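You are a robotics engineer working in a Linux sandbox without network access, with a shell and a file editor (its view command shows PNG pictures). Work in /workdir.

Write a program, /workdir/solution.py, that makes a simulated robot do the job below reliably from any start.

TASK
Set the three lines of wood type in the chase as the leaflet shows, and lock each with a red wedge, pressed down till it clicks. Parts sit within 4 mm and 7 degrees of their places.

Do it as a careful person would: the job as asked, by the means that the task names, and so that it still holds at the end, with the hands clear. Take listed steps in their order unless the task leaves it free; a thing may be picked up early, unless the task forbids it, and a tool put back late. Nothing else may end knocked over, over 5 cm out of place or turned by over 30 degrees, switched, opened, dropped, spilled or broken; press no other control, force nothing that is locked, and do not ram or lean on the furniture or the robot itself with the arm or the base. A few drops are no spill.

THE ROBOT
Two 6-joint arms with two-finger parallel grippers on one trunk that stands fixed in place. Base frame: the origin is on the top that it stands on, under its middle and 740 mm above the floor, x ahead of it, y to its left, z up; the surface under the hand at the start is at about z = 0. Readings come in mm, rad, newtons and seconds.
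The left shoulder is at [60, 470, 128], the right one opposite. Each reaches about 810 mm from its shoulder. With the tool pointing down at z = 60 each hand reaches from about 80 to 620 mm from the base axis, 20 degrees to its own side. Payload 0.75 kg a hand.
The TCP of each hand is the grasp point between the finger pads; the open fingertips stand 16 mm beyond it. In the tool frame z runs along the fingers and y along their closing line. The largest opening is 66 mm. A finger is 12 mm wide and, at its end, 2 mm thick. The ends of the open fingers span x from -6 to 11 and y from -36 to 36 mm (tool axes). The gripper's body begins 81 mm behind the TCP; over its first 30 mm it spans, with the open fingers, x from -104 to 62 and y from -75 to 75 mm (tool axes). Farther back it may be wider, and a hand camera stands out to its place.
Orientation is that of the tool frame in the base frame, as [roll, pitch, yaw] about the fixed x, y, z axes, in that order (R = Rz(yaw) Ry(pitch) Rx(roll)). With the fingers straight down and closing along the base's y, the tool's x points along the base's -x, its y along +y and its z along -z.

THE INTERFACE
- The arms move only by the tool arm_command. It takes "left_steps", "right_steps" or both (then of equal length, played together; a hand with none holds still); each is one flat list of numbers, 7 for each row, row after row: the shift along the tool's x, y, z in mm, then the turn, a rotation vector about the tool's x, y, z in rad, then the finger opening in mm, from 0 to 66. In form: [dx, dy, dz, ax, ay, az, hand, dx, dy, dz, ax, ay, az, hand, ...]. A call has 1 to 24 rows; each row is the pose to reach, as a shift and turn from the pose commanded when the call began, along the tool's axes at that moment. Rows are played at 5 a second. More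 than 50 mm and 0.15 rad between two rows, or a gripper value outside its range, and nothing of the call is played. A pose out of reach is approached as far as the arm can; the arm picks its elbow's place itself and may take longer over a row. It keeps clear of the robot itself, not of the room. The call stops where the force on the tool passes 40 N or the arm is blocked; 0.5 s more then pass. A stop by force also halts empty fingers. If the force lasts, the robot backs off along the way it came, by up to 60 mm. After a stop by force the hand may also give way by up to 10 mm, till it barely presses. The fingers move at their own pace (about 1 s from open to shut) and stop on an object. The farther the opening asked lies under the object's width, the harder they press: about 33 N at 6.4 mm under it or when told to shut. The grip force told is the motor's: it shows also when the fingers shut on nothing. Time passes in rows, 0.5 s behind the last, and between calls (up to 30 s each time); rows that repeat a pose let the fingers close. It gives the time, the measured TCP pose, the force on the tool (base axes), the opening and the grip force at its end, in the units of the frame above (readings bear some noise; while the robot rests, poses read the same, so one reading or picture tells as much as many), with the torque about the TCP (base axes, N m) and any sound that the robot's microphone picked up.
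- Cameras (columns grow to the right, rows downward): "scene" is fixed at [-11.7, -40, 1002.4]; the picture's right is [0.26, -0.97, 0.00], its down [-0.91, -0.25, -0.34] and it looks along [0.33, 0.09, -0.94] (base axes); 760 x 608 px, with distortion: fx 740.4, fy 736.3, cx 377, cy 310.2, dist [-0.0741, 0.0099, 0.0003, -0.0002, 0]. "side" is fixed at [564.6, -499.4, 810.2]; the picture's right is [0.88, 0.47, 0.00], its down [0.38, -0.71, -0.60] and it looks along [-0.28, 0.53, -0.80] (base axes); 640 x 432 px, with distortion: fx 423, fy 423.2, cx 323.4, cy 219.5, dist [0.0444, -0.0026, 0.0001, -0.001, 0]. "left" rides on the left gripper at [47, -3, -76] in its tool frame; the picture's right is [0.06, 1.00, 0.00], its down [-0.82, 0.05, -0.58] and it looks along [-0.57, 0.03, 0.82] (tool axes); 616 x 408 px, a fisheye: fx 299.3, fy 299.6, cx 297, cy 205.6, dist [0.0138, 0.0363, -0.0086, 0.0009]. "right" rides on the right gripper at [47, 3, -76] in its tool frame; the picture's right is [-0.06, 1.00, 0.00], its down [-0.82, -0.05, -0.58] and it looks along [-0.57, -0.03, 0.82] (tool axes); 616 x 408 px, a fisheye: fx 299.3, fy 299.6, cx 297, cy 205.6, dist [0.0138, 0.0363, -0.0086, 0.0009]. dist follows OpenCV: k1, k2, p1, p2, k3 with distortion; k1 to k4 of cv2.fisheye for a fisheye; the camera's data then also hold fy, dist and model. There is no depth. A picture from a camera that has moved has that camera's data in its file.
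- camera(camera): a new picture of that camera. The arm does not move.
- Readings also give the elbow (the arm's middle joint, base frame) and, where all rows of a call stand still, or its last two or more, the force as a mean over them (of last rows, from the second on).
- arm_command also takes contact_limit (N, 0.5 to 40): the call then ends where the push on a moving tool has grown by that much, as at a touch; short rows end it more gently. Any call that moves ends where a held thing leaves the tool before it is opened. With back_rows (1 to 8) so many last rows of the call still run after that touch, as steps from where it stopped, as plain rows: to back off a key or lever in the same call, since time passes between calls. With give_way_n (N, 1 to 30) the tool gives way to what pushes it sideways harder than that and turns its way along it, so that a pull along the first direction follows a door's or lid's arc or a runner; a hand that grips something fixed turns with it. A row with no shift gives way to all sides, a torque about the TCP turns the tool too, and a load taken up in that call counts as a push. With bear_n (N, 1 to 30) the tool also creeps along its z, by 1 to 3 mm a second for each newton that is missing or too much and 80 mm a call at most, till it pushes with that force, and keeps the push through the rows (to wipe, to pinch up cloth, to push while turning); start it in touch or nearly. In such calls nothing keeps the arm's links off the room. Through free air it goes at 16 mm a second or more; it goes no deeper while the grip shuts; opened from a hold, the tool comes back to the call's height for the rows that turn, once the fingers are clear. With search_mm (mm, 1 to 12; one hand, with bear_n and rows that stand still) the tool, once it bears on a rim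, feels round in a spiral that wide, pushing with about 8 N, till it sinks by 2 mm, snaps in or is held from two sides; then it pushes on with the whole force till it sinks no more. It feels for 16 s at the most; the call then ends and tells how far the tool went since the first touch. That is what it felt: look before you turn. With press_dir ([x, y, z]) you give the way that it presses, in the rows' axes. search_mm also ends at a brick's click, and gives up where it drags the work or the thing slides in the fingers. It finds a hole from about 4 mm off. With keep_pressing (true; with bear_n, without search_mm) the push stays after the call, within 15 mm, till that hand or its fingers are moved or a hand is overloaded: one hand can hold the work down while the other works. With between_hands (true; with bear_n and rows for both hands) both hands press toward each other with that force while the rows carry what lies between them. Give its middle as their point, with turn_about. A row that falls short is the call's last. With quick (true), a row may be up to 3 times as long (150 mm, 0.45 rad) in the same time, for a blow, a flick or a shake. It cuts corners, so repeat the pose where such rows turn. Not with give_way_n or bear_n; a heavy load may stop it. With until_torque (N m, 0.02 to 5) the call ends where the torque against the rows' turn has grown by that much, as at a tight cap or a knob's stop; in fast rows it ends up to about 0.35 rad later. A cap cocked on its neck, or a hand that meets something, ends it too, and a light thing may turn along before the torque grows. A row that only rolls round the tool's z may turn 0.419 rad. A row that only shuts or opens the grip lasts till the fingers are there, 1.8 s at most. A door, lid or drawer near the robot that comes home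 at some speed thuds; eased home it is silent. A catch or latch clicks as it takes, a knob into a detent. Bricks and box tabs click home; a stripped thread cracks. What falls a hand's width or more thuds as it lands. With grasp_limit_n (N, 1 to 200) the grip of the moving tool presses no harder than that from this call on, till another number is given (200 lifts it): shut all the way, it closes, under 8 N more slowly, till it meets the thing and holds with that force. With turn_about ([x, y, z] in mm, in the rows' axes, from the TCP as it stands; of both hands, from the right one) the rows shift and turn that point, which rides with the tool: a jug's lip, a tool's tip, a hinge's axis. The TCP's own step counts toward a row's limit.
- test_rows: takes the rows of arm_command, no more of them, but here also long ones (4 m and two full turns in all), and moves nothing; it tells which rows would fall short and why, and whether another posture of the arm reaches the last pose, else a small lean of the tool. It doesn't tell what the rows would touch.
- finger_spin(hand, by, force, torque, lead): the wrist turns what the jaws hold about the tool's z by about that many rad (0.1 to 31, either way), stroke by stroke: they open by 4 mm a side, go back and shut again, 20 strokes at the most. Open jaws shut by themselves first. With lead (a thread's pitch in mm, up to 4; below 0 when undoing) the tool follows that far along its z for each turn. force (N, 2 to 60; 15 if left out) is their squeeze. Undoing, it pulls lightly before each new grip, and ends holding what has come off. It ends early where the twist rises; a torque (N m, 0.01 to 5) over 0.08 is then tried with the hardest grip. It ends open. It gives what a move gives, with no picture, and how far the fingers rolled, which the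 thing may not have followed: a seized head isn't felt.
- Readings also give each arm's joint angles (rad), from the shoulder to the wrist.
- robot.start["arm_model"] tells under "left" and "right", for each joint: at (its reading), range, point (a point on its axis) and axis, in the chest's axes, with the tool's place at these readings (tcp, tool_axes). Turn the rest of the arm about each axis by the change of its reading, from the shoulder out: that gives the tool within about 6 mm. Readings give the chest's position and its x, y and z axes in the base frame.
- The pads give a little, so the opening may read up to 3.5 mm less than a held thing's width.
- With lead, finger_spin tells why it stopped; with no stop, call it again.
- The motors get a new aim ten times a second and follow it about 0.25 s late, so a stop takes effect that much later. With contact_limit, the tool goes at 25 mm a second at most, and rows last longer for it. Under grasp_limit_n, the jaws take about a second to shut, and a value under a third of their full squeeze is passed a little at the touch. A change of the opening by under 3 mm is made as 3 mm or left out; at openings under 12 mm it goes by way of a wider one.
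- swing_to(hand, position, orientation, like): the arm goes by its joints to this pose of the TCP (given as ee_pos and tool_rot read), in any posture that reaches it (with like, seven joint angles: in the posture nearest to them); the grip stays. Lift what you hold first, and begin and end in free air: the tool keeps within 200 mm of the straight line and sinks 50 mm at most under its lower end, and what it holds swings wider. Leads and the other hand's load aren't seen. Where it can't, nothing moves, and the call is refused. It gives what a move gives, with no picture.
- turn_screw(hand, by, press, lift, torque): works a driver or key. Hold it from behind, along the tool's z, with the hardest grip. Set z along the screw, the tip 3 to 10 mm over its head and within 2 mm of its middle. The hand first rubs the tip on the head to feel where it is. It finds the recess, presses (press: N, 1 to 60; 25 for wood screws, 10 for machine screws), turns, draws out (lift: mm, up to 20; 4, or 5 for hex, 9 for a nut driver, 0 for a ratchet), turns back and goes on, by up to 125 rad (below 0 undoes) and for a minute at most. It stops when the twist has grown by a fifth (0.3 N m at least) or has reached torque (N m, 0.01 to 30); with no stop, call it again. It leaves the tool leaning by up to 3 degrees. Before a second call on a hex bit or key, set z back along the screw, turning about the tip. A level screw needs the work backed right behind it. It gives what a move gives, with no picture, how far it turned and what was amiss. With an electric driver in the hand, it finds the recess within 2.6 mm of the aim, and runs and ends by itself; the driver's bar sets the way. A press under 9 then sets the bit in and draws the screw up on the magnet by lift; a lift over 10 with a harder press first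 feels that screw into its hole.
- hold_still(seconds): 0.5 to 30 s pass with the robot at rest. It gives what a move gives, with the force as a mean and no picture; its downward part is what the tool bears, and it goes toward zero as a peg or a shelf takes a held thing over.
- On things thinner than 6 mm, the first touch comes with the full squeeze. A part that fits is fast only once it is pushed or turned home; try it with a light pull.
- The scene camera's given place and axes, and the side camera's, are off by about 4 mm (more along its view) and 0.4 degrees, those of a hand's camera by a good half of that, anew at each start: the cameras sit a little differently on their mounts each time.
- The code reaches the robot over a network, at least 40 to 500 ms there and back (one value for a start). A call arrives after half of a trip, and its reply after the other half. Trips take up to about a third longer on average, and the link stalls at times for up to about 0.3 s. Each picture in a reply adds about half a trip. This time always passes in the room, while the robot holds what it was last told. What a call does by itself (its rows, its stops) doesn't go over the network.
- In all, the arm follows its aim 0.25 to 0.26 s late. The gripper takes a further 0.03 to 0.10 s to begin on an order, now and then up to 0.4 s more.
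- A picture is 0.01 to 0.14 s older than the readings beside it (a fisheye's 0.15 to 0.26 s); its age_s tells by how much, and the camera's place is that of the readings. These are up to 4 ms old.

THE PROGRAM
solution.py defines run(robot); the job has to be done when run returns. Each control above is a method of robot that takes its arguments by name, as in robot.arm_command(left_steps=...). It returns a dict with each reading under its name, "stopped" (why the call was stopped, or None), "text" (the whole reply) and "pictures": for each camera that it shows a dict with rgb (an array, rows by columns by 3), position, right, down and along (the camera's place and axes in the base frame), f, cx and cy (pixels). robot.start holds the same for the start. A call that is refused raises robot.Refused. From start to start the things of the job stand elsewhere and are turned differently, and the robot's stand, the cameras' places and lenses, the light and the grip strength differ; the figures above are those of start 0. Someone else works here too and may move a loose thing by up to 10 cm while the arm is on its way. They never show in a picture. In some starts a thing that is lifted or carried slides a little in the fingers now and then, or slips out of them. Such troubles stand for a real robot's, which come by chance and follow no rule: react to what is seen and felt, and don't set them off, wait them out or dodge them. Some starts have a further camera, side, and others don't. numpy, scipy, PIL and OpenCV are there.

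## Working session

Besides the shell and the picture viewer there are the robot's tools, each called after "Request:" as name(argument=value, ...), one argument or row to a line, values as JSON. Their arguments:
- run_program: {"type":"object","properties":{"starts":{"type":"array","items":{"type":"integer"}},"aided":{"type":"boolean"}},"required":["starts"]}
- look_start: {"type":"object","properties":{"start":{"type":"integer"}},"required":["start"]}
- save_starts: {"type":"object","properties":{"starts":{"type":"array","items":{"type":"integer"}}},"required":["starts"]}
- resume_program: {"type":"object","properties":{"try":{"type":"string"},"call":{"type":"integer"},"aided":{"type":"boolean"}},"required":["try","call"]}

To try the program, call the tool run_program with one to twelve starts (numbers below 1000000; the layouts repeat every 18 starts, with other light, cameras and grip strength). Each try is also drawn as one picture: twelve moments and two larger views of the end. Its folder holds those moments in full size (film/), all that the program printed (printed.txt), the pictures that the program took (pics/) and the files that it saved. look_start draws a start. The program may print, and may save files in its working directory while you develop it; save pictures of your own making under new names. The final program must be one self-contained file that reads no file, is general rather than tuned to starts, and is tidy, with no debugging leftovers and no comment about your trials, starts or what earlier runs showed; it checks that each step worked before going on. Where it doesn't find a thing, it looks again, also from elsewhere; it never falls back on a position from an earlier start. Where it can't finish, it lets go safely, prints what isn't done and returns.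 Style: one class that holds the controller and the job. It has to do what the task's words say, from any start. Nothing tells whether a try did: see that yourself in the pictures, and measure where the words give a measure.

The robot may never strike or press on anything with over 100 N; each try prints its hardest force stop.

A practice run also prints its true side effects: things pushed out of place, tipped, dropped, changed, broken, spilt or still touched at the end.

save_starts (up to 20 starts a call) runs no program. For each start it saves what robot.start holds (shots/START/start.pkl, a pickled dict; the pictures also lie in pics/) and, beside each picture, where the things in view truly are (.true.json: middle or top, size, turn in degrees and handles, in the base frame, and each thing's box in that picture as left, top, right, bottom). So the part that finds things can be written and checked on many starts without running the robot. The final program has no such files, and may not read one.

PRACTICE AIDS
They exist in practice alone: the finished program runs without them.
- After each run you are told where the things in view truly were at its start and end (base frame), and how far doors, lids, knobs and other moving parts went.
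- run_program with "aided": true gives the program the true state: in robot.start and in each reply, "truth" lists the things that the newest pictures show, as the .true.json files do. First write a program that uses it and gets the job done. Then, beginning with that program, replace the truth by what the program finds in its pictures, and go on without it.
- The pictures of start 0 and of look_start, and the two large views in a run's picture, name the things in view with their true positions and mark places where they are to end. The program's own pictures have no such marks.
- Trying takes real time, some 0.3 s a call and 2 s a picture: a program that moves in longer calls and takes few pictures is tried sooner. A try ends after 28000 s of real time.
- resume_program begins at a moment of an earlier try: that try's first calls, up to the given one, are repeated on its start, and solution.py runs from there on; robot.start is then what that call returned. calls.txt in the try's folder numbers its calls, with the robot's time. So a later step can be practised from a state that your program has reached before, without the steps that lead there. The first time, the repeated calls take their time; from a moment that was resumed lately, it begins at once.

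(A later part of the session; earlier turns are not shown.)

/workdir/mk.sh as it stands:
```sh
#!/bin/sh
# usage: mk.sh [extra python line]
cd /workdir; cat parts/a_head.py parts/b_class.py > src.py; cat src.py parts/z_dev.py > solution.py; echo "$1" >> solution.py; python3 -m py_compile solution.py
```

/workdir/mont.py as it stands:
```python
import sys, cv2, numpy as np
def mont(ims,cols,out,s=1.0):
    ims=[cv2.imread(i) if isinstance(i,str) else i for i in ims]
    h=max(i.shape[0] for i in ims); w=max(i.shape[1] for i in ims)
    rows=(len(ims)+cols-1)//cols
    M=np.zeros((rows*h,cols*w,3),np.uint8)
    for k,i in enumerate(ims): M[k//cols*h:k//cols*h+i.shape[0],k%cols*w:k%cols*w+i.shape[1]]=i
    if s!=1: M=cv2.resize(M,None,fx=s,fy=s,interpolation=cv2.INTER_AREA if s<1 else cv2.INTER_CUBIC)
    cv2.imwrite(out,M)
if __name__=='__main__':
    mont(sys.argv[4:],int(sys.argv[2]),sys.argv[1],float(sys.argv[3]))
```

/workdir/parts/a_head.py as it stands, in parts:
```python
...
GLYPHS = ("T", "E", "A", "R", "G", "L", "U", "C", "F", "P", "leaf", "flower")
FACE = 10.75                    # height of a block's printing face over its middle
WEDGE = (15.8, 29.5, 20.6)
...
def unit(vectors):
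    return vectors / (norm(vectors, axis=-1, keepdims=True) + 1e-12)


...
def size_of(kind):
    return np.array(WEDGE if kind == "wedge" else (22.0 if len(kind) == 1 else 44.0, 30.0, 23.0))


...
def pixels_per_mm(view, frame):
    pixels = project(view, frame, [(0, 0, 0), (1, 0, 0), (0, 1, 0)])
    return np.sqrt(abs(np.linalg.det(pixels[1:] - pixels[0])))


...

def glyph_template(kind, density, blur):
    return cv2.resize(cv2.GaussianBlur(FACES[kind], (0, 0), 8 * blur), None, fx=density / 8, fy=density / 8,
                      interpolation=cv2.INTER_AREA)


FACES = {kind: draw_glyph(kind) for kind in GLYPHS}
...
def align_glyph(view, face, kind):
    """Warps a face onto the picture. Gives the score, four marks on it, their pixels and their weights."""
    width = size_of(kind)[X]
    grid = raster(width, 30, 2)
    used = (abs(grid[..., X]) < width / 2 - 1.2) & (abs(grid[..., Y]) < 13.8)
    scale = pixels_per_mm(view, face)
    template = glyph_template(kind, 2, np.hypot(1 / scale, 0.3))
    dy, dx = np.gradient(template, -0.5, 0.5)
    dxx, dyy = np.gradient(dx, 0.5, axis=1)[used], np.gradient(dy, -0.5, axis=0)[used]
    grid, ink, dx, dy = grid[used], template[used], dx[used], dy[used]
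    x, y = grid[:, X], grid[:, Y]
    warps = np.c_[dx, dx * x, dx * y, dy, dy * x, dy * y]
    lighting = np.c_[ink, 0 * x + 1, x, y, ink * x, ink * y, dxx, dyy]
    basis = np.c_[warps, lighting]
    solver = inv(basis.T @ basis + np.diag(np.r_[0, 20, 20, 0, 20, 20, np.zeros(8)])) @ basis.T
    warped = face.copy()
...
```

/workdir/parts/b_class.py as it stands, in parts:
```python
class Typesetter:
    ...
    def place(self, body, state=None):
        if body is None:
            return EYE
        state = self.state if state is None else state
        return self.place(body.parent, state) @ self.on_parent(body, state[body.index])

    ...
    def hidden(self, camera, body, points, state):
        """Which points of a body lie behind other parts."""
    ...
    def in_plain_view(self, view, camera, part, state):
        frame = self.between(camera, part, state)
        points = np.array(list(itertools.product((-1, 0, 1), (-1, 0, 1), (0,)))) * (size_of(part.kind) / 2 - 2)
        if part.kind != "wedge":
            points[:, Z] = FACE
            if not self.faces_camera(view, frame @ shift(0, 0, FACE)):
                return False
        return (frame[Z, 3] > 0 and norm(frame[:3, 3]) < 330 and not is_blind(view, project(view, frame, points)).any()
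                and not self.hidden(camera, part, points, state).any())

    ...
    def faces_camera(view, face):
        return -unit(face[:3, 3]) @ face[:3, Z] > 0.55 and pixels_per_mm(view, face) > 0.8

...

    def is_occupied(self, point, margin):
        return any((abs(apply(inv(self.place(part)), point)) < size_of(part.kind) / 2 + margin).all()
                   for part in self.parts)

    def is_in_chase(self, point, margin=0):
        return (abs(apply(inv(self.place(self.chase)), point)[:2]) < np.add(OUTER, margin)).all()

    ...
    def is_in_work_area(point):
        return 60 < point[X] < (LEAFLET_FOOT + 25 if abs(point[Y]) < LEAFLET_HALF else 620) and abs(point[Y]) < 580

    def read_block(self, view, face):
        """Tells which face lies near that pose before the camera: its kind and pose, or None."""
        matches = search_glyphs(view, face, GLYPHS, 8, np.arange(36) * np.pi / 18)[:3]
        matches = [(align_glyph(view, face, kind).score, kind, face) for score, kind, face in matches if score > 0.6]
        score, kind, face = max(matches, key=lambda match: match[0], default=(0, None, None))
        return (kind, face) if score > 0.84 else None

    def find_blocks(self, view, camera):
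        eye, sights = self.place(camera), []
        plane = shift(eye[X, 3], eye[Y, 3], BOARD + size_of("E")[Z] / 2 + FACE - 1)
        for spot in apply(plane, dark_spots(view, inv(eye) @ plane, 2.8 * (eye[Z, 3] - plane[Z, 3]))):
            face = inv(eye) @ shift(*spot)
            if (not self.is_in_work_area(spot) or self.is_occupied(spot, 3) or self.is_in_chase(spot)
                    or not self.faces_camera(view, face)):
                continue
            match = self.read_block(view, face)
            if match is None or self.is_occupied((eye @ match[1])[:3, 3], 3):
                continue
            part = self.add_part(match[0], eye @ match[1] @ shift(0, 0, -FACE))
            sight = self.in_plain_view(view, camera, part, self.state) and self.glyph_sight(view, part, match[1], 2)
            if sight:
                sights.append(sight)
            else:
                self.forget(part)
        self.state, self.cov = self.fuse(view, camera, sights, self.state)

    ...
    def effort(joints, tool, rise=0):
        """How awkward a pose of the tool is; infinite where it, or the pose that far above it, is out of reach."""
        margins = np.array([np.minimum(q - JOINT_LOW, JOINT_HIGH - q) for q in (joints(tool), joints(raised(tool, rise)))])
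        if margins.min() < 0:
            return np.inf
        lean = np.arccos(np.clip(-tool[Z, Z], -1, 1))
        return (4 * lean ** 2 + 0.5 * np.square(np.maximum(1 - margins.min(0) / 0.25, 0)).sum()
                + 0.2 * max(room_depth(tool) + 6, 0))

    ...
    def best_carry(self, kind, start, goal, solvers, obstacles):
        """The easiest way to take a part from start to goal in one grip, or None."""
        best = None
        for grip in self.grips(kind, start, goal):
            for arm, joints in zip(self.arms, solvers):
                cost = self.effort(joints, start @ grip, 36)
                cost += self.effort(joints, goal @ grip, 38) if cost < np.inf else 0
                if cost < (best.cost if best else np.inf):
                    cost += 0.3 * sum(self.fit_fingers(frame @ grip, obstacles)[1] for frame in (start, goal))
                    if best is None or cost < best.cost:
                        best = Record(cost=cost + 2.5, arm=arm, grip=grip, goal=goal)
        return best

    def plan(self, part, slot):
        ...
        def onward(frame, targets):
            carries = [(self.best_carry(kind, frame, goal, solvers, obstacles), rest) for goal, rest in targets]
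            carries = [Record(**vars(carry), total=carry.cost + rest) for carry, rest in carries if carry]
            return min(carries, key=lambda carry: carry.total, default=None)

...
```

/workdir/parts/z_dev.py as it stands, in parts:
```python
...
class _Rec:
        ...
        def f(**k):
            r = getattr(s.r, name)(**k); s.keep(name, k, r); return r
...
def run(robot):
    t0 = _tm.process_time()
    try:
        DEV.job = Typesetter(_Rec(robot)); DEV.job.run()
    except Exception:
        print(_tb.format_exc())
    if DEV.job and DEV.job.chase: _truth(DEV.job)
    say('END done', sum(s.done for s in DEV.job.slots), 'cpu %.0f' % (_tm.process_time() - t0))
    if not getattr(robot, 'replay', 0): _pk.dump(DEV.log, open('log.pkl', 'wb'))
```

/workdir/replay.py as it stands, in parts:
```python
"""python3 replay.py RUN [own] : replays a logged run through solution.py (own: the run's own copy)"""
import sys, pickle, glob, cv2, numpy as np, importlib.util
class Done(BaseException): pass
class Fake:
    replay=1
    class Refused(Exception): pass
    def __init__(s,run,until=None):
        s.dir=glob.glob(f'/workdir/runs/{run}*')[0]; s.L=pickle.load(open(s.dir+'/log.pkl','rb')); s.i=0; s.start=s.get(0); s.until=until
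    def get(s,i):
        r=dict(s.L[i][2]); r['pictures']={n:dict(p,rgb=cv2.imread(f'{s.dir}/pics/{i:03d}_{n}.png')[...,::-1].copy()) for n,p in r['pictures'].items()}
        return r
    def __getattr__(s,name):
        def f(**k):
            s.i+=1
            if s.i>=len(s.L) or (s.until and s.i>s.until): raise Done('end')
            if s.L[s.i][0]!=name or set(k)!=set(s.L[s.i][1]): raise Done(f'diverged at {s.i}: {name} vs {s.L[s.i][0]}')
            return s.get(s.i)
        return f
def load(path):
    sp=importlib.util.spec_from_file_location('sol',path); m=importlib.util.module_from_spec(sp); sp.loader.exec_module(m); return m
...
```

```bash
cd /workdir; cut -c1-260 runs/006_start3/printed.txt | head -135
```

```text
[1 4s]     travel r [ 200. -430.  250.] err [ 0.3 -0.2 -1.7]
[2 8s]     travel l [200. 430. 250.] err [-0.   0.7 -1. ]
[4 8s]     look r   miss: dtool [ 0.1 -0.2  0.1  0.  -0.   0.1] 
[5 13s]     travel r [389. -70. 146.] err [ 1.8 -1.7  4.3]
[6 13s]     look r chase  miss: dtool [-9.   5.2  2.4  2.8 -1.1 -2.3] 
[7 17s]     travel r [401. -64. 108.] err [-0.8  0.5 -5.3]
[8 17s]     look r chase  miss: dtool [ 0.1 -1.5 -0.8 -0.8  0.1 -0.2] 
[9 22s]     travel r [397. -57.  89.] err [ 0.2 -0.4  1.2]
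[10 22s]     look r chase  miss: dtool [ 0.5 -0.  -0.6 -0.  -0.2  0.3] 
[12 30s]     travel r [402. -63.  89.] err [-0.6 -0.  -1.4]
[13 30s]     look r chase  miss: dtool [-0.7 -0.1 -0.3  0.   0.1  0.1] 
[14 34s]     travel r [397. -64.  89.] err [ 0.4  0.4 -0. ]
[15 34s]     look r chase  miss: dtool [-1.1 -0.9 -0.  -0.4  0.1 -0.1] 
[15 34s] calibrated right fingers 4 mount [ 1.3 -0.1 -1.4] off [ 12.8  10.2  -9.9 -41.5   0.6 -27.5]
[16 38s]     travel r [ 191. -144.  180.] err [-0.2 -0.3 -4.7]
[17 38s]     look r  f miss: dtool [-0.9 -0.6  2.2 -0.1  0.4 -0. ] 
[18 41s]     travel r [ 271. -144.  180.] err [ 1.3 -1.1  4.5]
[19 41s]     look r  P miss: dtool [-0.3  0.1 -1.9 -0.2 -0.1  0. ] 
[20 45s]     travel r [ 351. -144.  180.] err [-1.4  0.5  0. ]
[21 45s]     look r chase fwA miss: dtool [ 1.1  0.3  2.1  0.1 -0.3  0.1] 
[22 51s]     travel r [ 431. -144.  180.] err [ 0.2 -0.8  5.8]
[23 51s]     look r chase PwA miss: dtool [-0.   0.6 -0.8  0.1 -0.1  0.2] 
[24 56s]     travel r [ 477. -129.  176.] err [ 0.7 -0.7 -7.1]
[25 56s]     look r  wAT miss: dtool [-0.3 -0.6 -0.7 -0.1  0.   0.3] 
[26 61s]     travel r [ 511. -374.  180.] err [-0.7  0.8 -2.4]
[27 61s]     look r  E miss: dtool [-0.6  0.2 -1.1  0.   0.  -0. ] 
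[28 66s]     travel r [ 432. -373.  180.] err [-0.1 -0.2 -2.7]
[29 66s]     look r  wATEER miss: dtool [ 0.2  0.7 -1.8  0.2 -0.1  0.2] 
[30 70s]     travel r [ 352. -373.  180.] err [ 0.6  0.8 -0.1]
[31 70s]     look r  PREUC miss: dtool [ 0.2  0.1 -1.2  0.1  0.3  0.3] 
[32 75s]     travel r [ 272. -373.  180.] err [ 0.1 -0.8 -0.2]
[33 75s]     look r  fTEEREUCE miss: dtool [-1.8  1.3 -0.9  0.3  0.7  0.2] 
[34 79s]     travel r [ 193. -372.  180.] err [-0.1 -0.1 -0. ]
[35 79s]     look r  fEC miss: dtool [-1.6  0.9  1.1 -0.   0.1  0.2] 
[35 79s] map flower[-0.1  2.7 -0.5  0.1]4L P@[ 360. -237.   17.]3L wedge@[ 456. -225.   10.]4 A[-0.8  1.6 -0.6  0.2]4L T[-1.6  1.9 -0.3  0.5]3L E[-0.2  2.2 -0.5 -0.3]3L E[-0.1  2.2 -0.5 -0.3]2L R[-0.7  2.4 -0.5 -0. ]3L E@[ 363. -407.   17.]3L U[-0.4  3.1 -0.5 
[36 79s]     look l   miss: dtool [ 1.8  0.4  1.   0.3 -0.3 -0. ] 
[37 84s]     travel r [ 200. -430.  250.] err [-0.7 -1.2  1.1]
[38 89s]     travel l [371. -23. 138.] err [2.  2.1 5.9]
[39 89s]     look l chase  miss: dtool [2.7 2.7 2.  1.2 0.  0.8] 
[40 93s]     travel l [369. -53. 103.] err [-0.1 -1.5 -2.2]
[41 93s]     look l chase  miss: dtool [ 0.3 -0.1  0.4  0.1  0.4  0.2] 
[43 100s]     travel l [395. -43.  85.] err [ 0.8  1.4 -5.6]
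[44 100s]     look l chase  miss: dtool [ 0.4  0.3 -0.3  0.3 -0.   0. ] 
[46 109s]     travel l [399. -26.  78.] err [ 0.  -0.9  0. ]
[47 109s]     look l chase  miss:w dtool [ 0.3  0.3 -0.5  0.2  0.   0.1] 
[49 116s]     travel l [373. -60.  85.] err [-0.7  0.2  1.5]
[50 116s]     look l chase P miss: dtool [-1.3 -1.3  0.5 -0.2  0.2  0.4] 
[50 116s] calibrated left fingers 4 mount [ 0.6  2.3 -1.9] off [ 11.7   2.8   1.5 -26.9  -0.7  23.1]
[52 125s]     travel l [192. 141. 180.] err [-0.  -0.1 -5.7]
[53 125s]     look l  wlAE miss: dtool [ 0.4  0.5  0.9  0.2 -0.   0. ] 
[54 129s]     travel l [272. 141. 180.] err [0.8 0.2 4.5]
[55 129s]     look l  wlAEwRL miss: dtool [ 0.5  0.3 -0.2  0.2 -0.1 -0. ] 
[56 133s]     travel l [352. 141. 180.] err [ 0.2  0.  -0.5]
[57 133s]     look l  wEwRF miss: dtool [ 0.1 -0.2 -1.   0.1  0.1  0. ] 
[58 137s]     travel l [432. 142. 180.] err [-0.9  0.5  7.4]
[59 137s]     look l  wRGET miss: dtool [-0.1  0.1  0.4  0.2  0.1 -0. ] 
[60 141s]     travel l [475. 142. 175.] err [ 0.1 -1.  -9.1]
[61 141s]     look l  GET miss: dtool [ 0.2  0.   0.2  0.2 -0.1 -0. ] 
[62 146s]     travel l [511. 373. 180.] err [ 1.   0.2 -2.1]
[63 146s]     look l   miss: dtool [-0.2  0.5  0.2  0.   0.  -0. ] 
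[64 150s]     travel l [432. 372. 180.] err [-0.8 -0.1 -0.9]
[65 150s]     look l  wRGET miss: dtool [ 0.  -1.2 -1.  -0.   0.   0. ] 
[66 155s]     travel l [352. 372. 180.] err [-0.1 -0.3 -0.6]
[67 155s]     look l  wLF miss: dtool [ 0.2 -0.1 -0.6  0.1 -0.  -0.1] 
[68 160s]     travel l [272. 372. 180.] err [-0.3  1.5 -0.3]
[69 160s]     look l  lAL miss: dtool [-0.3 -1.4  0.8 -0.2  0.2  0. ] 
[70 164s]     travel l [192. 371. 180.] err [0.3 0.2 0.4]
[71 164s]     look l  lL miss: dtool [-1.2 -0.8 -0.1 -0.1  0.2 -0. ] 
[71 164s] map flower[-0.   2.7 -0.5  0.1]4L P@[ 360. -237.   17.]3L wedge@[ 456. -225.   10.]4 A[-0.7  1.6 -0.6  0.2]4L T[-1.5  2.  -0.3  0.5]3L E[-0.   2.2 -0.5 -0.3]3L E[-0.   2.2 -0.5 -0.3]2L R[-0.6  2.5 -0.5 -0. ]3L E@[ 363. -407.   17.]3L U[-0.3  3.2 -0.5
[71 164s] FILL 1 T
[71 164s]   pick right T [ 435. -295.   18.] up 1.0 lean 30
[72 170s]     travel l [200. 430. 250.] err [-0.8  1.6  0. ]
[74 176s]     travel r [ 435. -290.   60.] err [-0.1  0.6  2.3]
[75 176s]     look r  T miss: dtool [-0.3 -0.7  0.1 -0.1  0.3  0. ] 
[76 179s]     move  err [ 0.2 -0.2  0.2] F [1.2 1.3 2.6] w 42.0
[77 181s]   held w 29.0 [-0.6 -0.   0.5 -0.  -0.2 -0. ]
[78 186s]     travel r [ 448. -119.   68.] err [0.3 1.1 1.7]
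[79 186s]     look r chase  miss: dtool [ 0.4 -0.7 -1.2 -0.5  0.1  0. ] ('hand', array([ 0.,  0.,  0., -0., -0.,  0.]))
[80 188s]     move  err [-1.  -1.5 -9. ] F [-3.  -3.4  0.4] w 29.0
[81 189s]     move  err [0.2 0.2 7.5] F [ 3.6  5.5 -2.2] w 29.0
[82 191s]     move  err [0.9 0.6 0.8] F [3.  1.5 2.3] w 29.0
[83 191s]     look r chase w miss: dtool [-0.3 -0.2 -0.4 -0.2  0.2  0.1] ('hand', array([-0., -0., -0., -0., -0.,  0.]))
[84 193s]     move  err [ 0.8 -0.5 -3. ] F [5.7 4.5 1.7] w 29.0
[85 194s]     move  err [-2.  -0.8 -0.7] F [ 4.5  5.4 -2.7] w 29.0
[86 195s]     move  err [1.3 0.6 2.7] F [ 7.6  9.5 -1.7] w 29.0
[87 196s]     move  err [ 0.4 -0.1  1.4] F [-5.9 -5.9  0.5] w 29.0
[88 198s]     move T err [ 0.1 -0.   0.8] F [6.3 6.  9.3] w 29.0
[89 200s]     move T err [-0.7  3.1  2.1] F [ 9.8 13.5  0.1] w 29.0
[92 204s]     move  err [-0.8 -0.4 -1.5] F [ 2.5  3.  -3.7] w 37.8
[93 204s]     look r chase w miss:T dtool [-0.2 -0.6 -0.5 -0.4  0.1  0.1] 
[93 204s]   placed T [-1.8 -0.5  0.3  0.5  0.7  0.5] False chase [394.8 -66.8] -86.1
[93 204s]   pick right T [ 448. -125.   16.] up 1.0 lean 30
[94 208s]     travel r [ 447. -120.   60.] err [ 0.3 -0.1  0.6]
[95 208s]     look r chase wT miss: dtool [-0.7 -0.5 -0.5 -0.1  0.1  0.1] 
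[96 211s]     move  err [-0.2  1.  -0.8] F [2.8 3.  2.6] w 42.0
[97 213s]   held w 29.0 [ 1.   0.  -0.5 -0.  -0.3 -0. ]
[98 216s]     travel r [ 448. -117.   68.] err [-0.3 -0.5  0.2]
[99 216s]     look r chase  miss: dtool [-0.1 -0.6 -0.6 -0.2 -0.   0. ] ('hand', array([ 0.,  0.,  0.,  0.,  0., -0.]))
[100 219s]     move  err [ 0.1 -0.7 -2.9] F [4.6 5.9 1.7] w 29.0
[101 219s]     look r chase w miss: dtool [-0.4 -0.2 -0.4 -0.2  0.2  0.1] ('hand', array([-0., -0., -0.,  0.,  0., -0.]))
[102 220s]     move  err [ 1.1 -1.1  1.8] F [ -9.  -11.9  -0.9] w 29.0
[103 222s]     move  err [-1.   1.6  0.6] F [12.6 13.7 -0.2] w 29.0
[104 223s]     move  err [ 0.5 -1.1 -1.9] F [ 1.   0.5 -0.5] w 29.0
[105 224s]     move  err [-0.6  0.1  1.4] F [-1.7 -3.4 -4.7] w 29.0
[106 226s]     move T err [0.6 1.3 1.5] F [0.1 0.  3. ] w 29.0
[107 228s]     move T err [0.5 3.2 1.9] F [11.8 15.4 -0.5] w 29.0
[110 232s]     move  err [0.1 0.9 2.3] F [-2.1 -0.9 -3.6] w 37.8
[111 232s]     look r chase wT miss: dtool [-0.6 -0.4 -0.  -0.2  0.1  0.1] 
[111 232s]   placed T [-3.9  0.5  1.2  0.9 -3.2 -0.1] True chase [394.8 -66.6] -86.1
[111 232s]   pick right T [ 448. -123.   17.] up 1.0 lean 30
[112 235s]     travel r [ 448. -118.   60.] err [ 0.6 -1.3 -2.4]
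[113 235s]     look r chase wT miss: dtool [-0.3 -0.3 -0.8 -0.2  0.1  0.1] 
[114 237s]     move  err [0.2 1.6 2. ] F [2.7 3.5 3.1] w 42.0
[115 238s]     move  err [-1.4 -0.7 -2.5] F [-8.3 -9.7  1.2] w 42.0
[116 240s]     move  err [1.1 0.7 2.6] F [11.6 14.  -0.1] w 42.0
[117 241s]     move  err [-1.  -0.9 -1.9] F [3.  2.5 2.7] w 42.0
[118 242s]     move  err [ 1.  -0.9  2.3] F [-10.9 -12.4  -0.1] w 42.0
[119 244s]   held w 29.0 [-1.7  0.  -2.1 -0.  -0.2 -0. ]
[120 247s]     travel r [ 448. -120.   71.] err [-0.1  1.2 -2.3]
[121 247s]     look r chase w miss: dtool [-0.3 -0.2 -0.5 -0.1 -0.   0.1] ('hand', array([-0.,  0.,  0.,  0.,  0., -0.]))
[122 249s]     move  err [0.7 0.6 2.5] F [1.3 2.1 2.5] w 29.0
[123 249s]     look r chase w miss: dtool [-0.4 -0.6 -0.7 -0.1  0.   0.1] ('hand', array([ 0.,  0., -0., -0.,  0.,  0.]))
[124 251s]     move  err [-0.3 -0.5 -0.8] F [3.7 4.3 2.7] w 29.0
[125 253s]     move T err [ 0.4 -1.7  1.3] F [4.  5.2 5.8] w 29.0
[126 254s]     move T err [-0.4  1.5  2. ] F [11.3 13.9 -0.2] w 29.0
[129 259s]     move  err [-0.7 -0.9 -0.6] F [-1.  -0.3 -4.7] w 37.8
[130 259s]     look r chase wT miss: dtool [-0.5 -0.6 -0.4 -0.2  0.1  0.1] 
[130 259s]   placed T [-1.2 -0.7  1.3  0.7 -3.1 -0.2] True chase [394.6 -66.7] -86.1
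[130 259s] FILL 1 E
[130 259s]   pick right E [ 366. -406.   17.] up 1.0 lean 30
[132 272s]     travel r [ 366. -411.   60.] err [0.9 0.7 0.2]
[133 272s]     look r  EU miss: dtool [-2.9  0.6  1.8  0.3  0.8  0. ] 
[134 274s]     move  err [-0.5  0.5 -0.2] F [ 1.  -0.1  3.4] w 42.0
[135 276s]   held w 29.0 [-0.6  0.  -0.2 -0.  -0.2 -0. ]
[136 281s]     travel r [ 446. -105.   69.] err [ 2.1 -2.3 -3.9]
```

View /workdir/runs/006_start3/film.png

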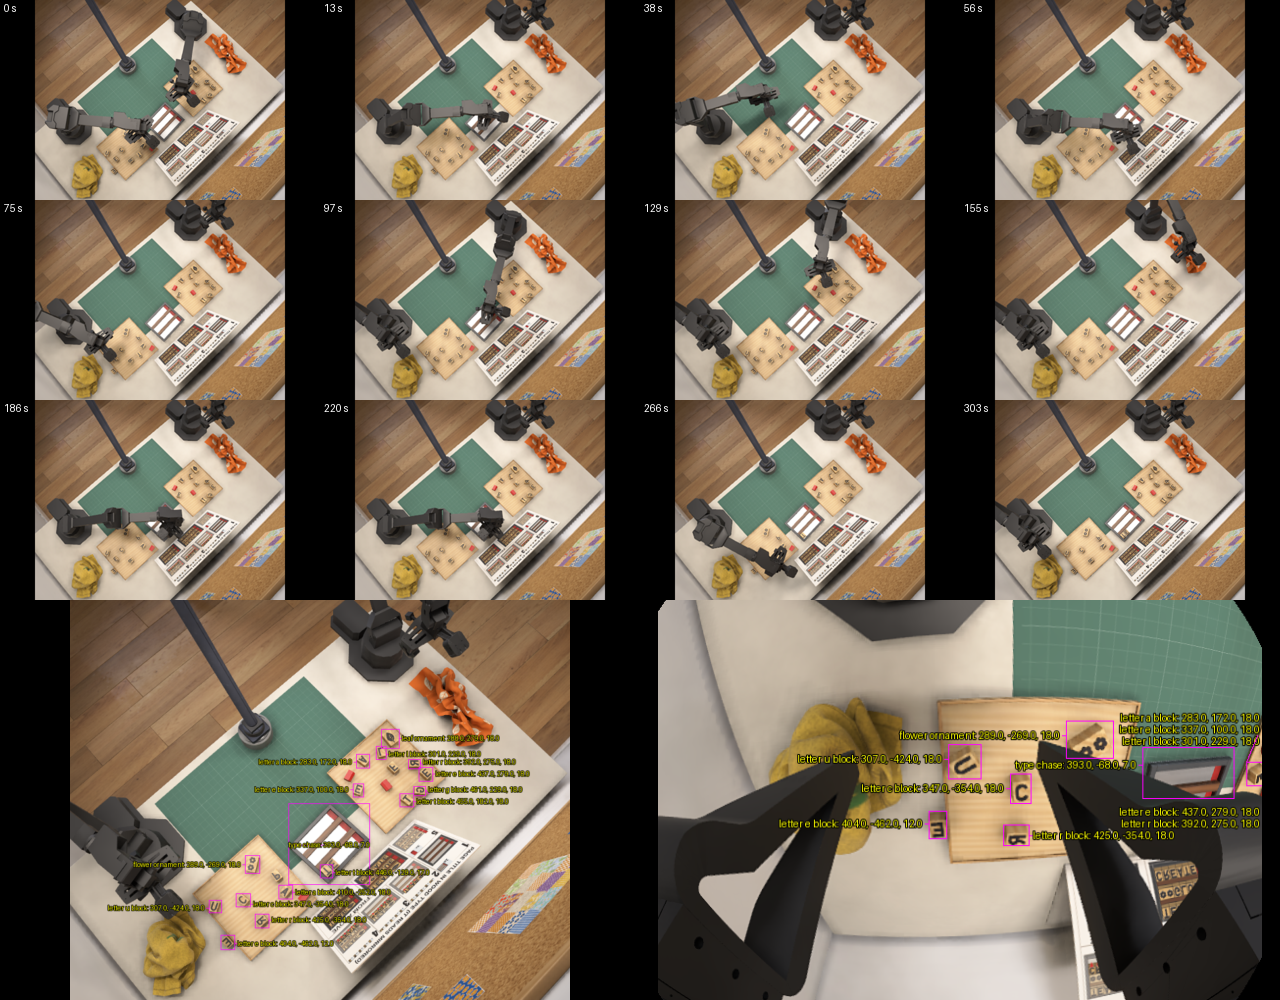

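```bash
cd /workdir; p=runs/006_start3/pics; python3 mont.py tmp/a.png 3 1 $p/075_right.png $p/079_right.png $p/083_right.png $p/093_right.png $p/130_right.png $p/150_right.png; python3 - <<'E'
import pickle
L=pickle.load(open('/workdir/runs/006_start3/log.pkl','rb'))
for i,(n,k,r) in enumerate(L):
    if n=='camera' and i>76: print(i,[(t['centre'],t['yaw'],t['tilt'],t['foot_top_z']) for t in r['truth'] if t['name']=='letter t block'][:1])
E
```

```text
[ WARN:0@0.008] global loadsave.cpp:275 findDecoder imread_('runs/006_start3/pics/075_right.png'): can't open/read file: check file path/integrity
[ WARN:0@0.008] global loadsave.cpp:275 findDecoder imread_('runs/006_start3/pics/079_right.png'): can't open/read file: check file path/integrity
[ WARN:0@0.008] global loadsave.cpp:275 findDecoder imread_('runs/006_start3/pics/083_right.png'): can't open/read file: check file path/integrity
[ WARN:0@0.008] global loadsave.cpp:275 findDecoder imread_('runs/006_start3/pics/093_right.png'): can't open/read file: check file path/integrity
[ WARN:0@0.008] global loadsave.cpp:275 findDecoder imread_('runs/006_start3/pics/130_right.png'): can't open/read file: check file path/integrity
[ WARN:0@0.008] global loadsave.cpp:275 findDecoder imread_('runs/006_start3/pics/150_right.png'): can't open/read file: check file path/integrity
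Traceback (most recent call last):
  File "/workdir/mont.py", line 11, in <module>
    mont(sys.argv[4:],int(sys.argv[2]),sys.argv[1],float(sys.argv[3]))
    ~~~~^^^^^^^^^^^^^^^^^^^^^^^^^^^^^^^^^^^^^^^^^^^^^^^^^^^^^^^^^^^^^^
  File "/workdir/mont.py", line 4, in mont
    h=max(i.shape[0] for i in ims); w=max(i.shape[1] for i in ims)
  File "/workdir/mont.py", line 4, in <genexpr>
    h=max(i.shape[0] for i in ims); w=max(i.shape[1] for i in ims)
          ^^^^^^^
AttributeError: 'NoneType' object has no attribute 'shape'
Traceback (most recent call last):
  File "<stdin>", line 2, in <module>
FileNotFoundError: [Errno 2] No such file or directory: '/workdir/runs/006_start3/log.pkl'
```

View /workdir/tmp/a.png

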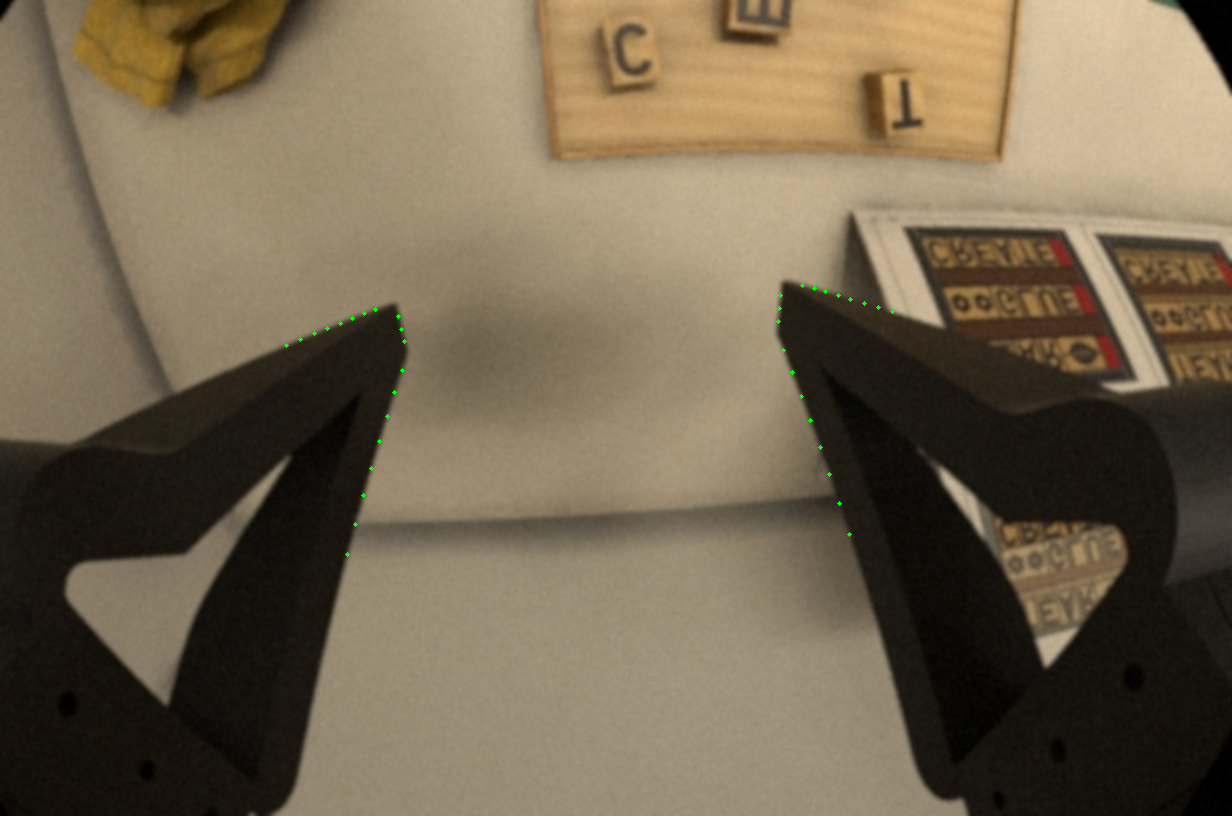

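```bash
cd /workdir; ls runs/006_start3 runs/006_start3/pics | head -30; ls runs/006_start3/pics | tail -5; ls runs/006_start3/pics | wc -l; tail -5 runs/006_start3/calls.txt | cut -c1-300; tail -3 runs/006_start3/printed.txt | cut -c1-200; df -h /workdir | tail -1; du -sh runs/*
```

```text
runs/006_start3:
calls.txt
film
film.png
pics
printed.txt
solution.py

runs/006_start3/pics:
000_left.json
000_left.png
000_right.json
000_right.png
000_scene.json
000_scene.png
000_side.json
000_side.png
004_scene.json
004_scene.png
005_right.json
005_right.png
008_right.json
008_right.png
010_right.json
010_right.png
013_right.json
013_right.png
017_right.json
017_right.png
019_right.json
168_right.png
171_right.json
171_right.png
182_right.json
182_right.png
106
147 293.7 s arm_command
148 295.0 s arm_command
149 296.8 s arm_command
150 297.0 s camera
151 302.6 s arm_command
Not done: the wedge of line 3.
[151 303s] map flower[ 1.6  1.2 -0.6  0.4]4L P@[ 362. -239.   17.]3L wedge@[ 458. -226.   10.]13 A[ 0.8  0.6 -0.6  0.5]4L T[-0.2  2.2 -0.3  0.8]8 E[ 2.6  1.2 -0.5  0. ]3L E[ 2.6  1.2 -0.5  0.1]2L R[ 1
[151 303s] END done 2 cpu 40
/dev/vda        252G  2.0G   80G   3% /
1.7M	runs/002_start1
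31M	runs/003_start0
52M	runs/004_start1
54M	runs/004_start2
74M	runs/005_start0
58M	runs/005_start3
56M	runs/005_start4
73M	runs/005_start9
23M	runs/006_start3
```

```bash
cd /workdir; sed -i "s/if not getattr(robot, 'replay', 0):/if type(robot).__name__ not in ('Fake', 'F'):/" parts/z_dev.py
python3 - <<'E'
s=open('replay.py').read()
s=s.replace("s.i=0; s.start=s.get(0)","s.i=0; s.files=picfiles(s.dir); s.start=s.get(0)").replace("cv2.imread(f'{s.dir}/pics/{i:03d}_{n}.png')","cv2.imread(s.files[i] if i else f'{s.dir}/pics/000_{n}.png')")
s=s.replace("class Fake:","""def picfiles(d):
    calls=[int(l.split()[0]) for l in open(d+'/calls.txt') if l.split()[-1]=='camera']
    fs=sorted((f for f in glob.glob(d+'/pics/*.png') if '/000_' not in f),key=lambda f:int(f.split('/')[-1].split('_')[0]))
    return dict(zip(calls,fs))
class Fake:""")
open('replay.py','w').write(s)
E
cat > pics.py <<'E'
import sys,glob
from replay import picfiles
from mont import mont
d=glob.glob(f'/workdir/runs/{sys.argv[1]}*')[0]; F=picfiles(d); a=sys.argv[2:]
ids=[i for i in F if int(a[0].split('-')[0])<=i<=int(a[0].split('-')[1])] if '-' in a[0] else [int(x) for x in a]
import cv2
ims=[]
for i in ids:
    im=cv2.imread(F[i]); im=im[:300] if 'scene' not in F[i] else im; cv2.putText(im,str(i),(5,20),0,.7,(0,255,255),2); ims.append(im)
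mont(ims,min(3,len(ims)),'/workdir/tmp/a.png'); print(ids)
E
python3 pics.py 006_start3 75 79 83 93 130 150
```

```text
[75, 79, 83, 93, 130, 150]
```

View /workdir/tmp/a.png

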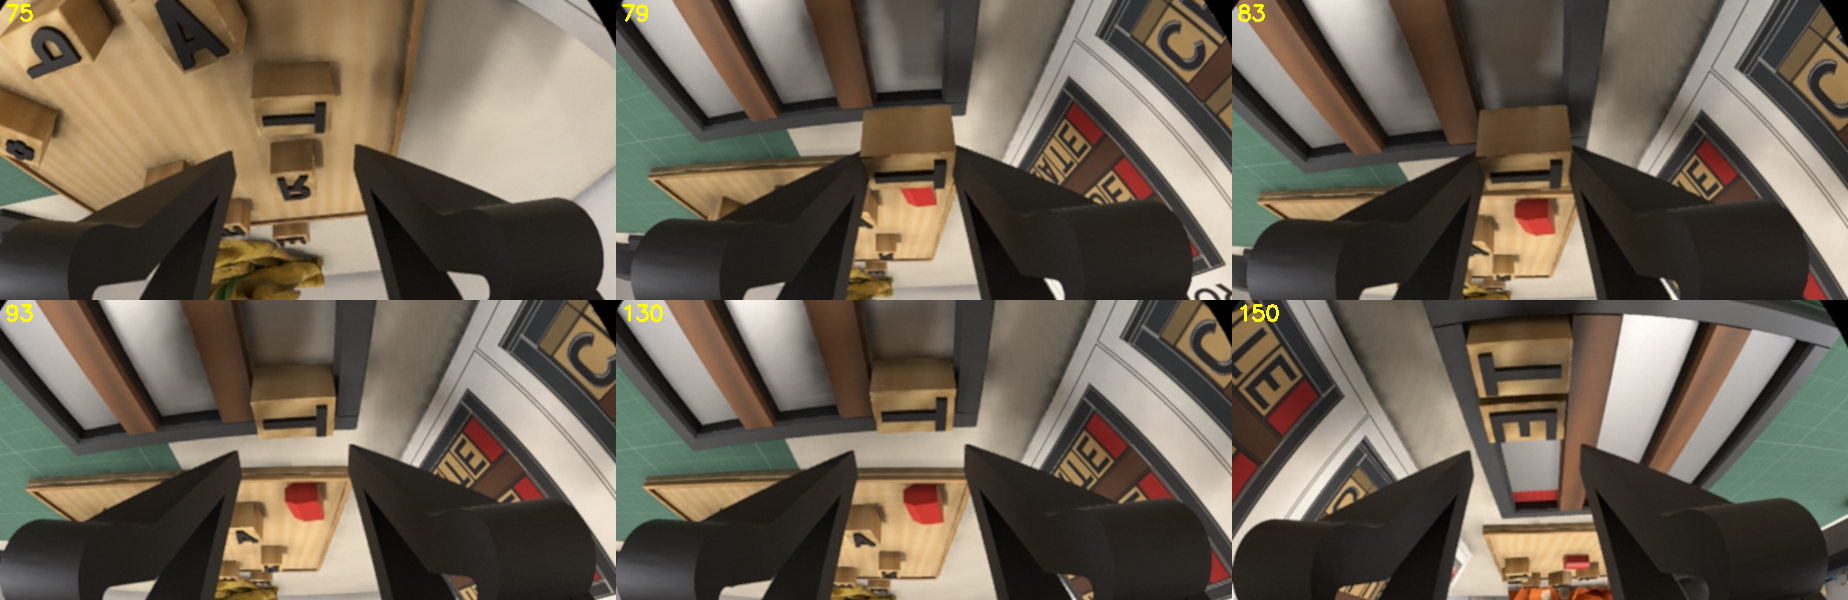

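```bash
cd /workdir; python3 - <<'E'
from replay import *
from mont import mont
F=picfiles('runs/006_start3'); ims=[]
for i,(x,y) in((79,(293,150)),(75,(293,100)),(75,(195,50)),(150,(293,85)),(137,(293,160)),(133,(293,120))):
    im=cv2.getRectSubPix(cv2.imread(F[i]),(140,140),(x,y)); ims.append(cv2.resize((255*(im/255)**.65).astype(np.uint8),None,fx=4.4,fy=4.4,interpolation=cv2.INTER_CUBIC))
mont(ims,3,'tmp/a.png')
E
```

```text
(no output)
```

View /workdir/tmp/a.png

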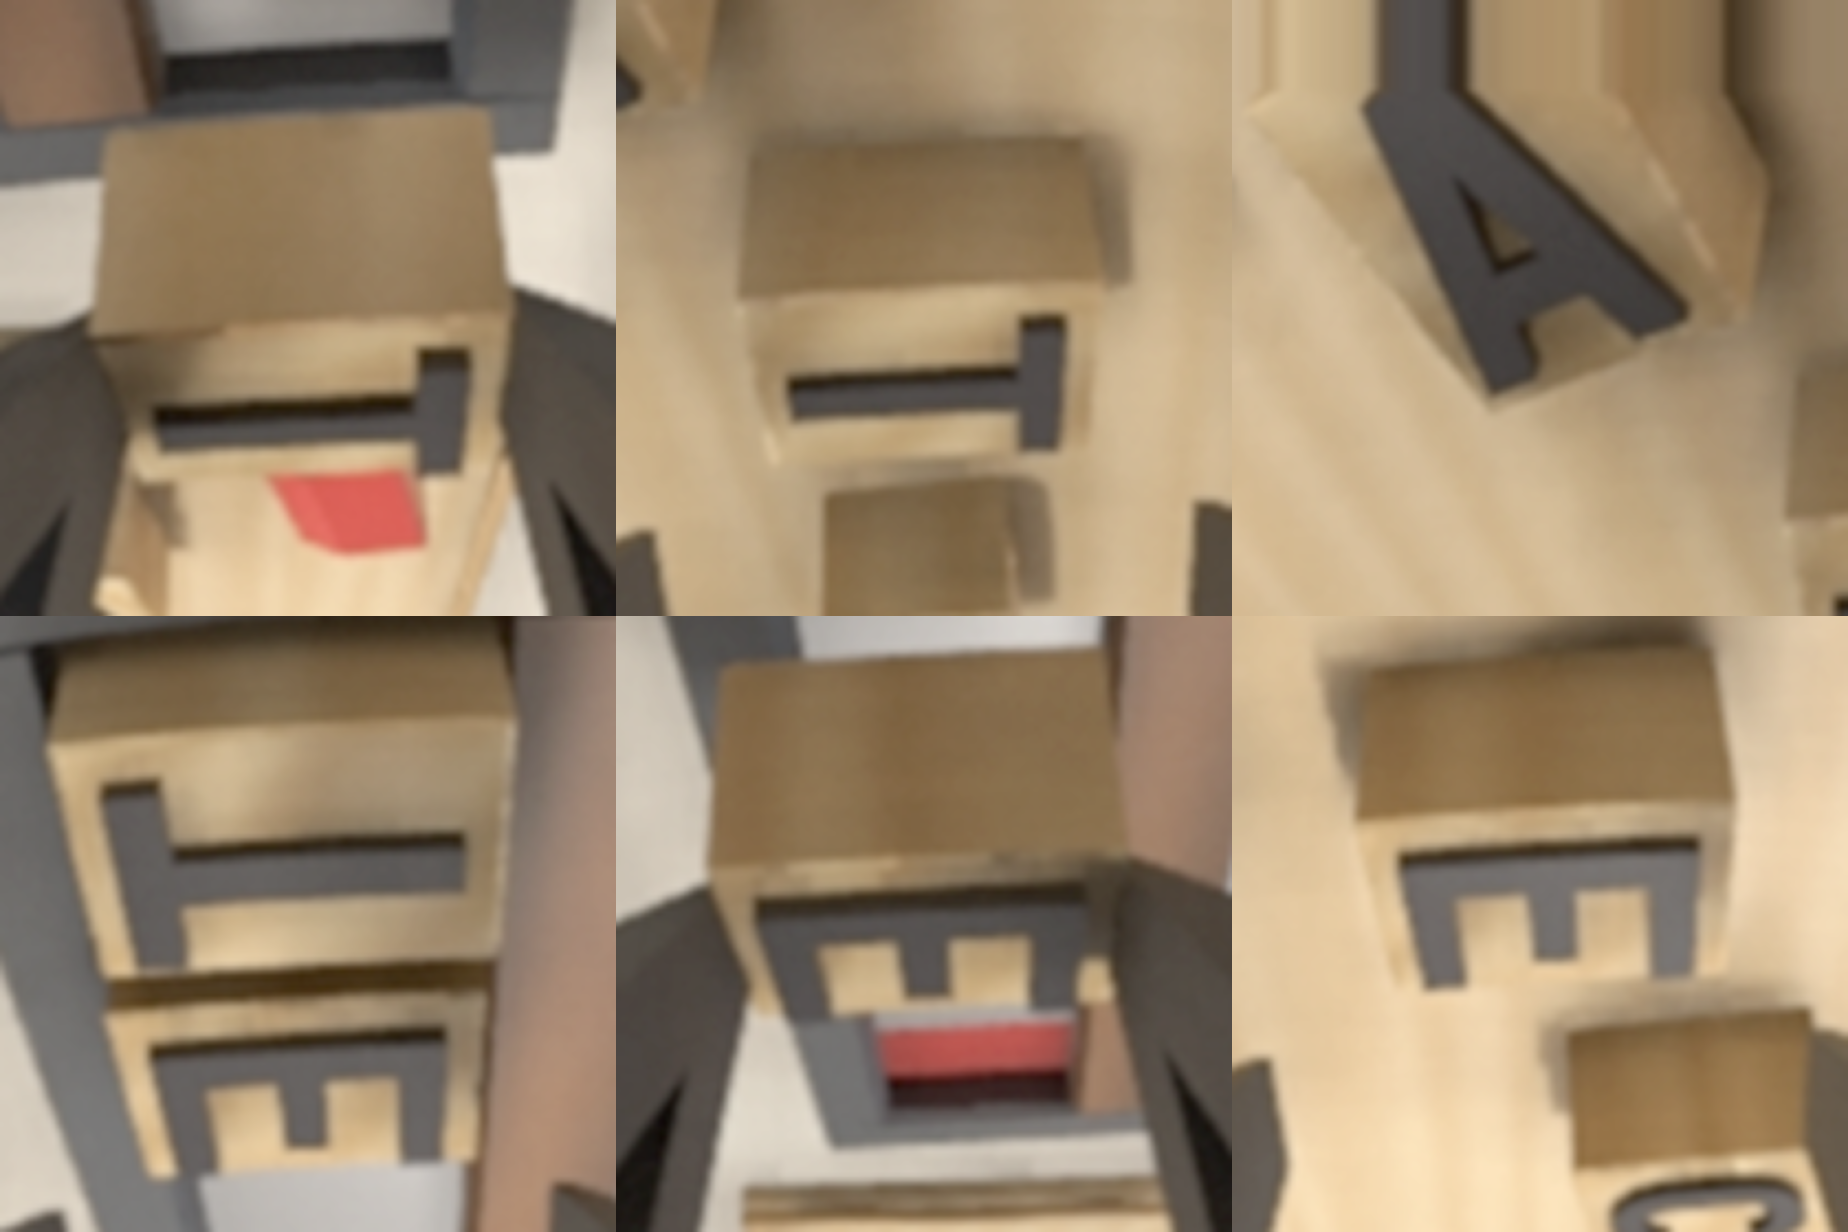

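```bash
cd /workdir; cat > ed.py <<'E'
def rep(path,*pairs):
    s=open(path).read()
    for a,b in zip(pairs[::2],pairs[1::2]):
        assert s.count(a)==1,(s.count(a),a); s=s.replace(a,b)
    open(path,'w').write(s)
A='/workdir/parts/a_head.py'; B='/workdir/parts/b_class.py'; D='/workdir/parts/z_dev.py'
def fn(path,name,new):
    """replace a function or method by name"""
    import re
    L=open(path).read().split('\n'); i=next(k for k,l in enumerate(L) if re.match(r'\s*def %s\('%name,l)); ind=len(L[i])-len(L[i].lstrip()); j=i+1
    while j<len(L) and (not L[j].strip() or len(L[j])-len(L[j].lstrip())>ind): j+=1
    while not L[j-1].strip(): j-=1
    if L[i-1].strip().startswith('@'): i-=1
    L[i:j]=new.strip('\n').split('\n') if new.strip() else []
    if not new.strip():
        while i<len(L) and not L[i].strip(): del L[i]
    open(path,'w').write('\n'.join(L))
E
python3 - <<'E'
from ed import *
rep(A,"FACE = 10.75                    # height of a block's printing face over its middle",
"FACE, RELIEF = 10.75, 1.5       # the raised letter: its mean height over the block's middle, and its depth")
fn(A,'glyph_template','''
def glyph_template(kind, density, blur, parallax=(0, 0)):
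    """How dark a face looks; parallax is how far its top seems shifted, which bares the letter's walls."""
    face = FACES[kind]
    layers = [cv2.warpAffine(face, np.float32([[1, 0, 8 * share * parallax[X]], [0, 1, -8 * share * parallax[Y]]]),
                             face.shape[::-1]) for share in (1, 0, -1)]
    dark = 1.3 * np.max(layers, axis=0) - 0.3 * layers[0]
    return cv2.resize(cv2.GaussianBlur(dark, (0, 0), 8 * blur), None, fx=density / 8, fy=density / 8,
                      interpolation=cv2.INTER_AREA)
''')
rep(A,"""    used = (abs(grid[..., X]) < width / 2 - 1.2) & (abs(grid[..., Y]) < 13.8)
    scale = pixels_per_mm(view, face)
    template = glyph_template(kind, 2, np.hypot(1 / scale, 0.3))
""","""    eye, scale = inv(face)[:3, 3], pixels_per_mm(view, face)
    parallax = -RELIEF / 2 * eye[:2] / eye[Z]
    used = (abs(grid[..., :2] + parallax) < (width / 2 - 1, 14)).all(-1)
    template = glyph_template(kind, 2, np.hypot(1 / scale, 0.3), parallax)
""")
rep(B,"""                    if best is None or cost < best.cost:
                        best = Record(cost=cost + 2.5, arm=arm, grip=grip, goal=goal)""","""                    if best is None or cost < best.cost:
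                        best = Record(cost=cost, arm=arm, grip=grip, goal=goal)""",
"total=carry.cost + rest)","total=carry.cost + 2.5 + rest)",
"* (size_of(part.kind) / 2 - 2)","* (size_of(part.kind) / 2 - 4)",
"face[:3, Z] > 0.55 and","face[:3, Z] > 0.45 and",
"""            if (not self.is_in_work_area(spot) or self.is_occupied(spot, 3) or self.is_in_chase(spot)
                    or not self.faces_camera(view, face)):
                continue
            match = self.read_block(view, face)
            if match is None or self.is_occupied((eye @ match[1])[:3, 3], 3):
                continue
""","""            if (not self.is_in_work_area(spot) or self.is_known(camera, spot) or self.is_in_chase(spot)
                    or unit(eye[:3, 3] - spot)[Z] < 0.62):
                continue
            match = self.read_block(view, face)
            if match is None or self.is_known(camera, (eye @ match[1])[:3, 3]):
                continue
""",
"""        return (4 * lean ** 2 + 0.5""","""        return (4 * lean ** 2 + 0.5 * max(-tool[Z, X], 0) + 0.5""")
fn(B,'is_occupied','''
    def is_known(self, camera, point):
        """Whether the line of sight to a point at the height of the faces runs into a part on the map."""
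        ray = point - self.place(camera)[:3, 3]
        return self.hidden(camera, None, [point - 11 * ray / ray[Z]], self.state)[0]
''')
E
./mk.sh "DEV.stop_after=7"
```

```text
(no output)
```

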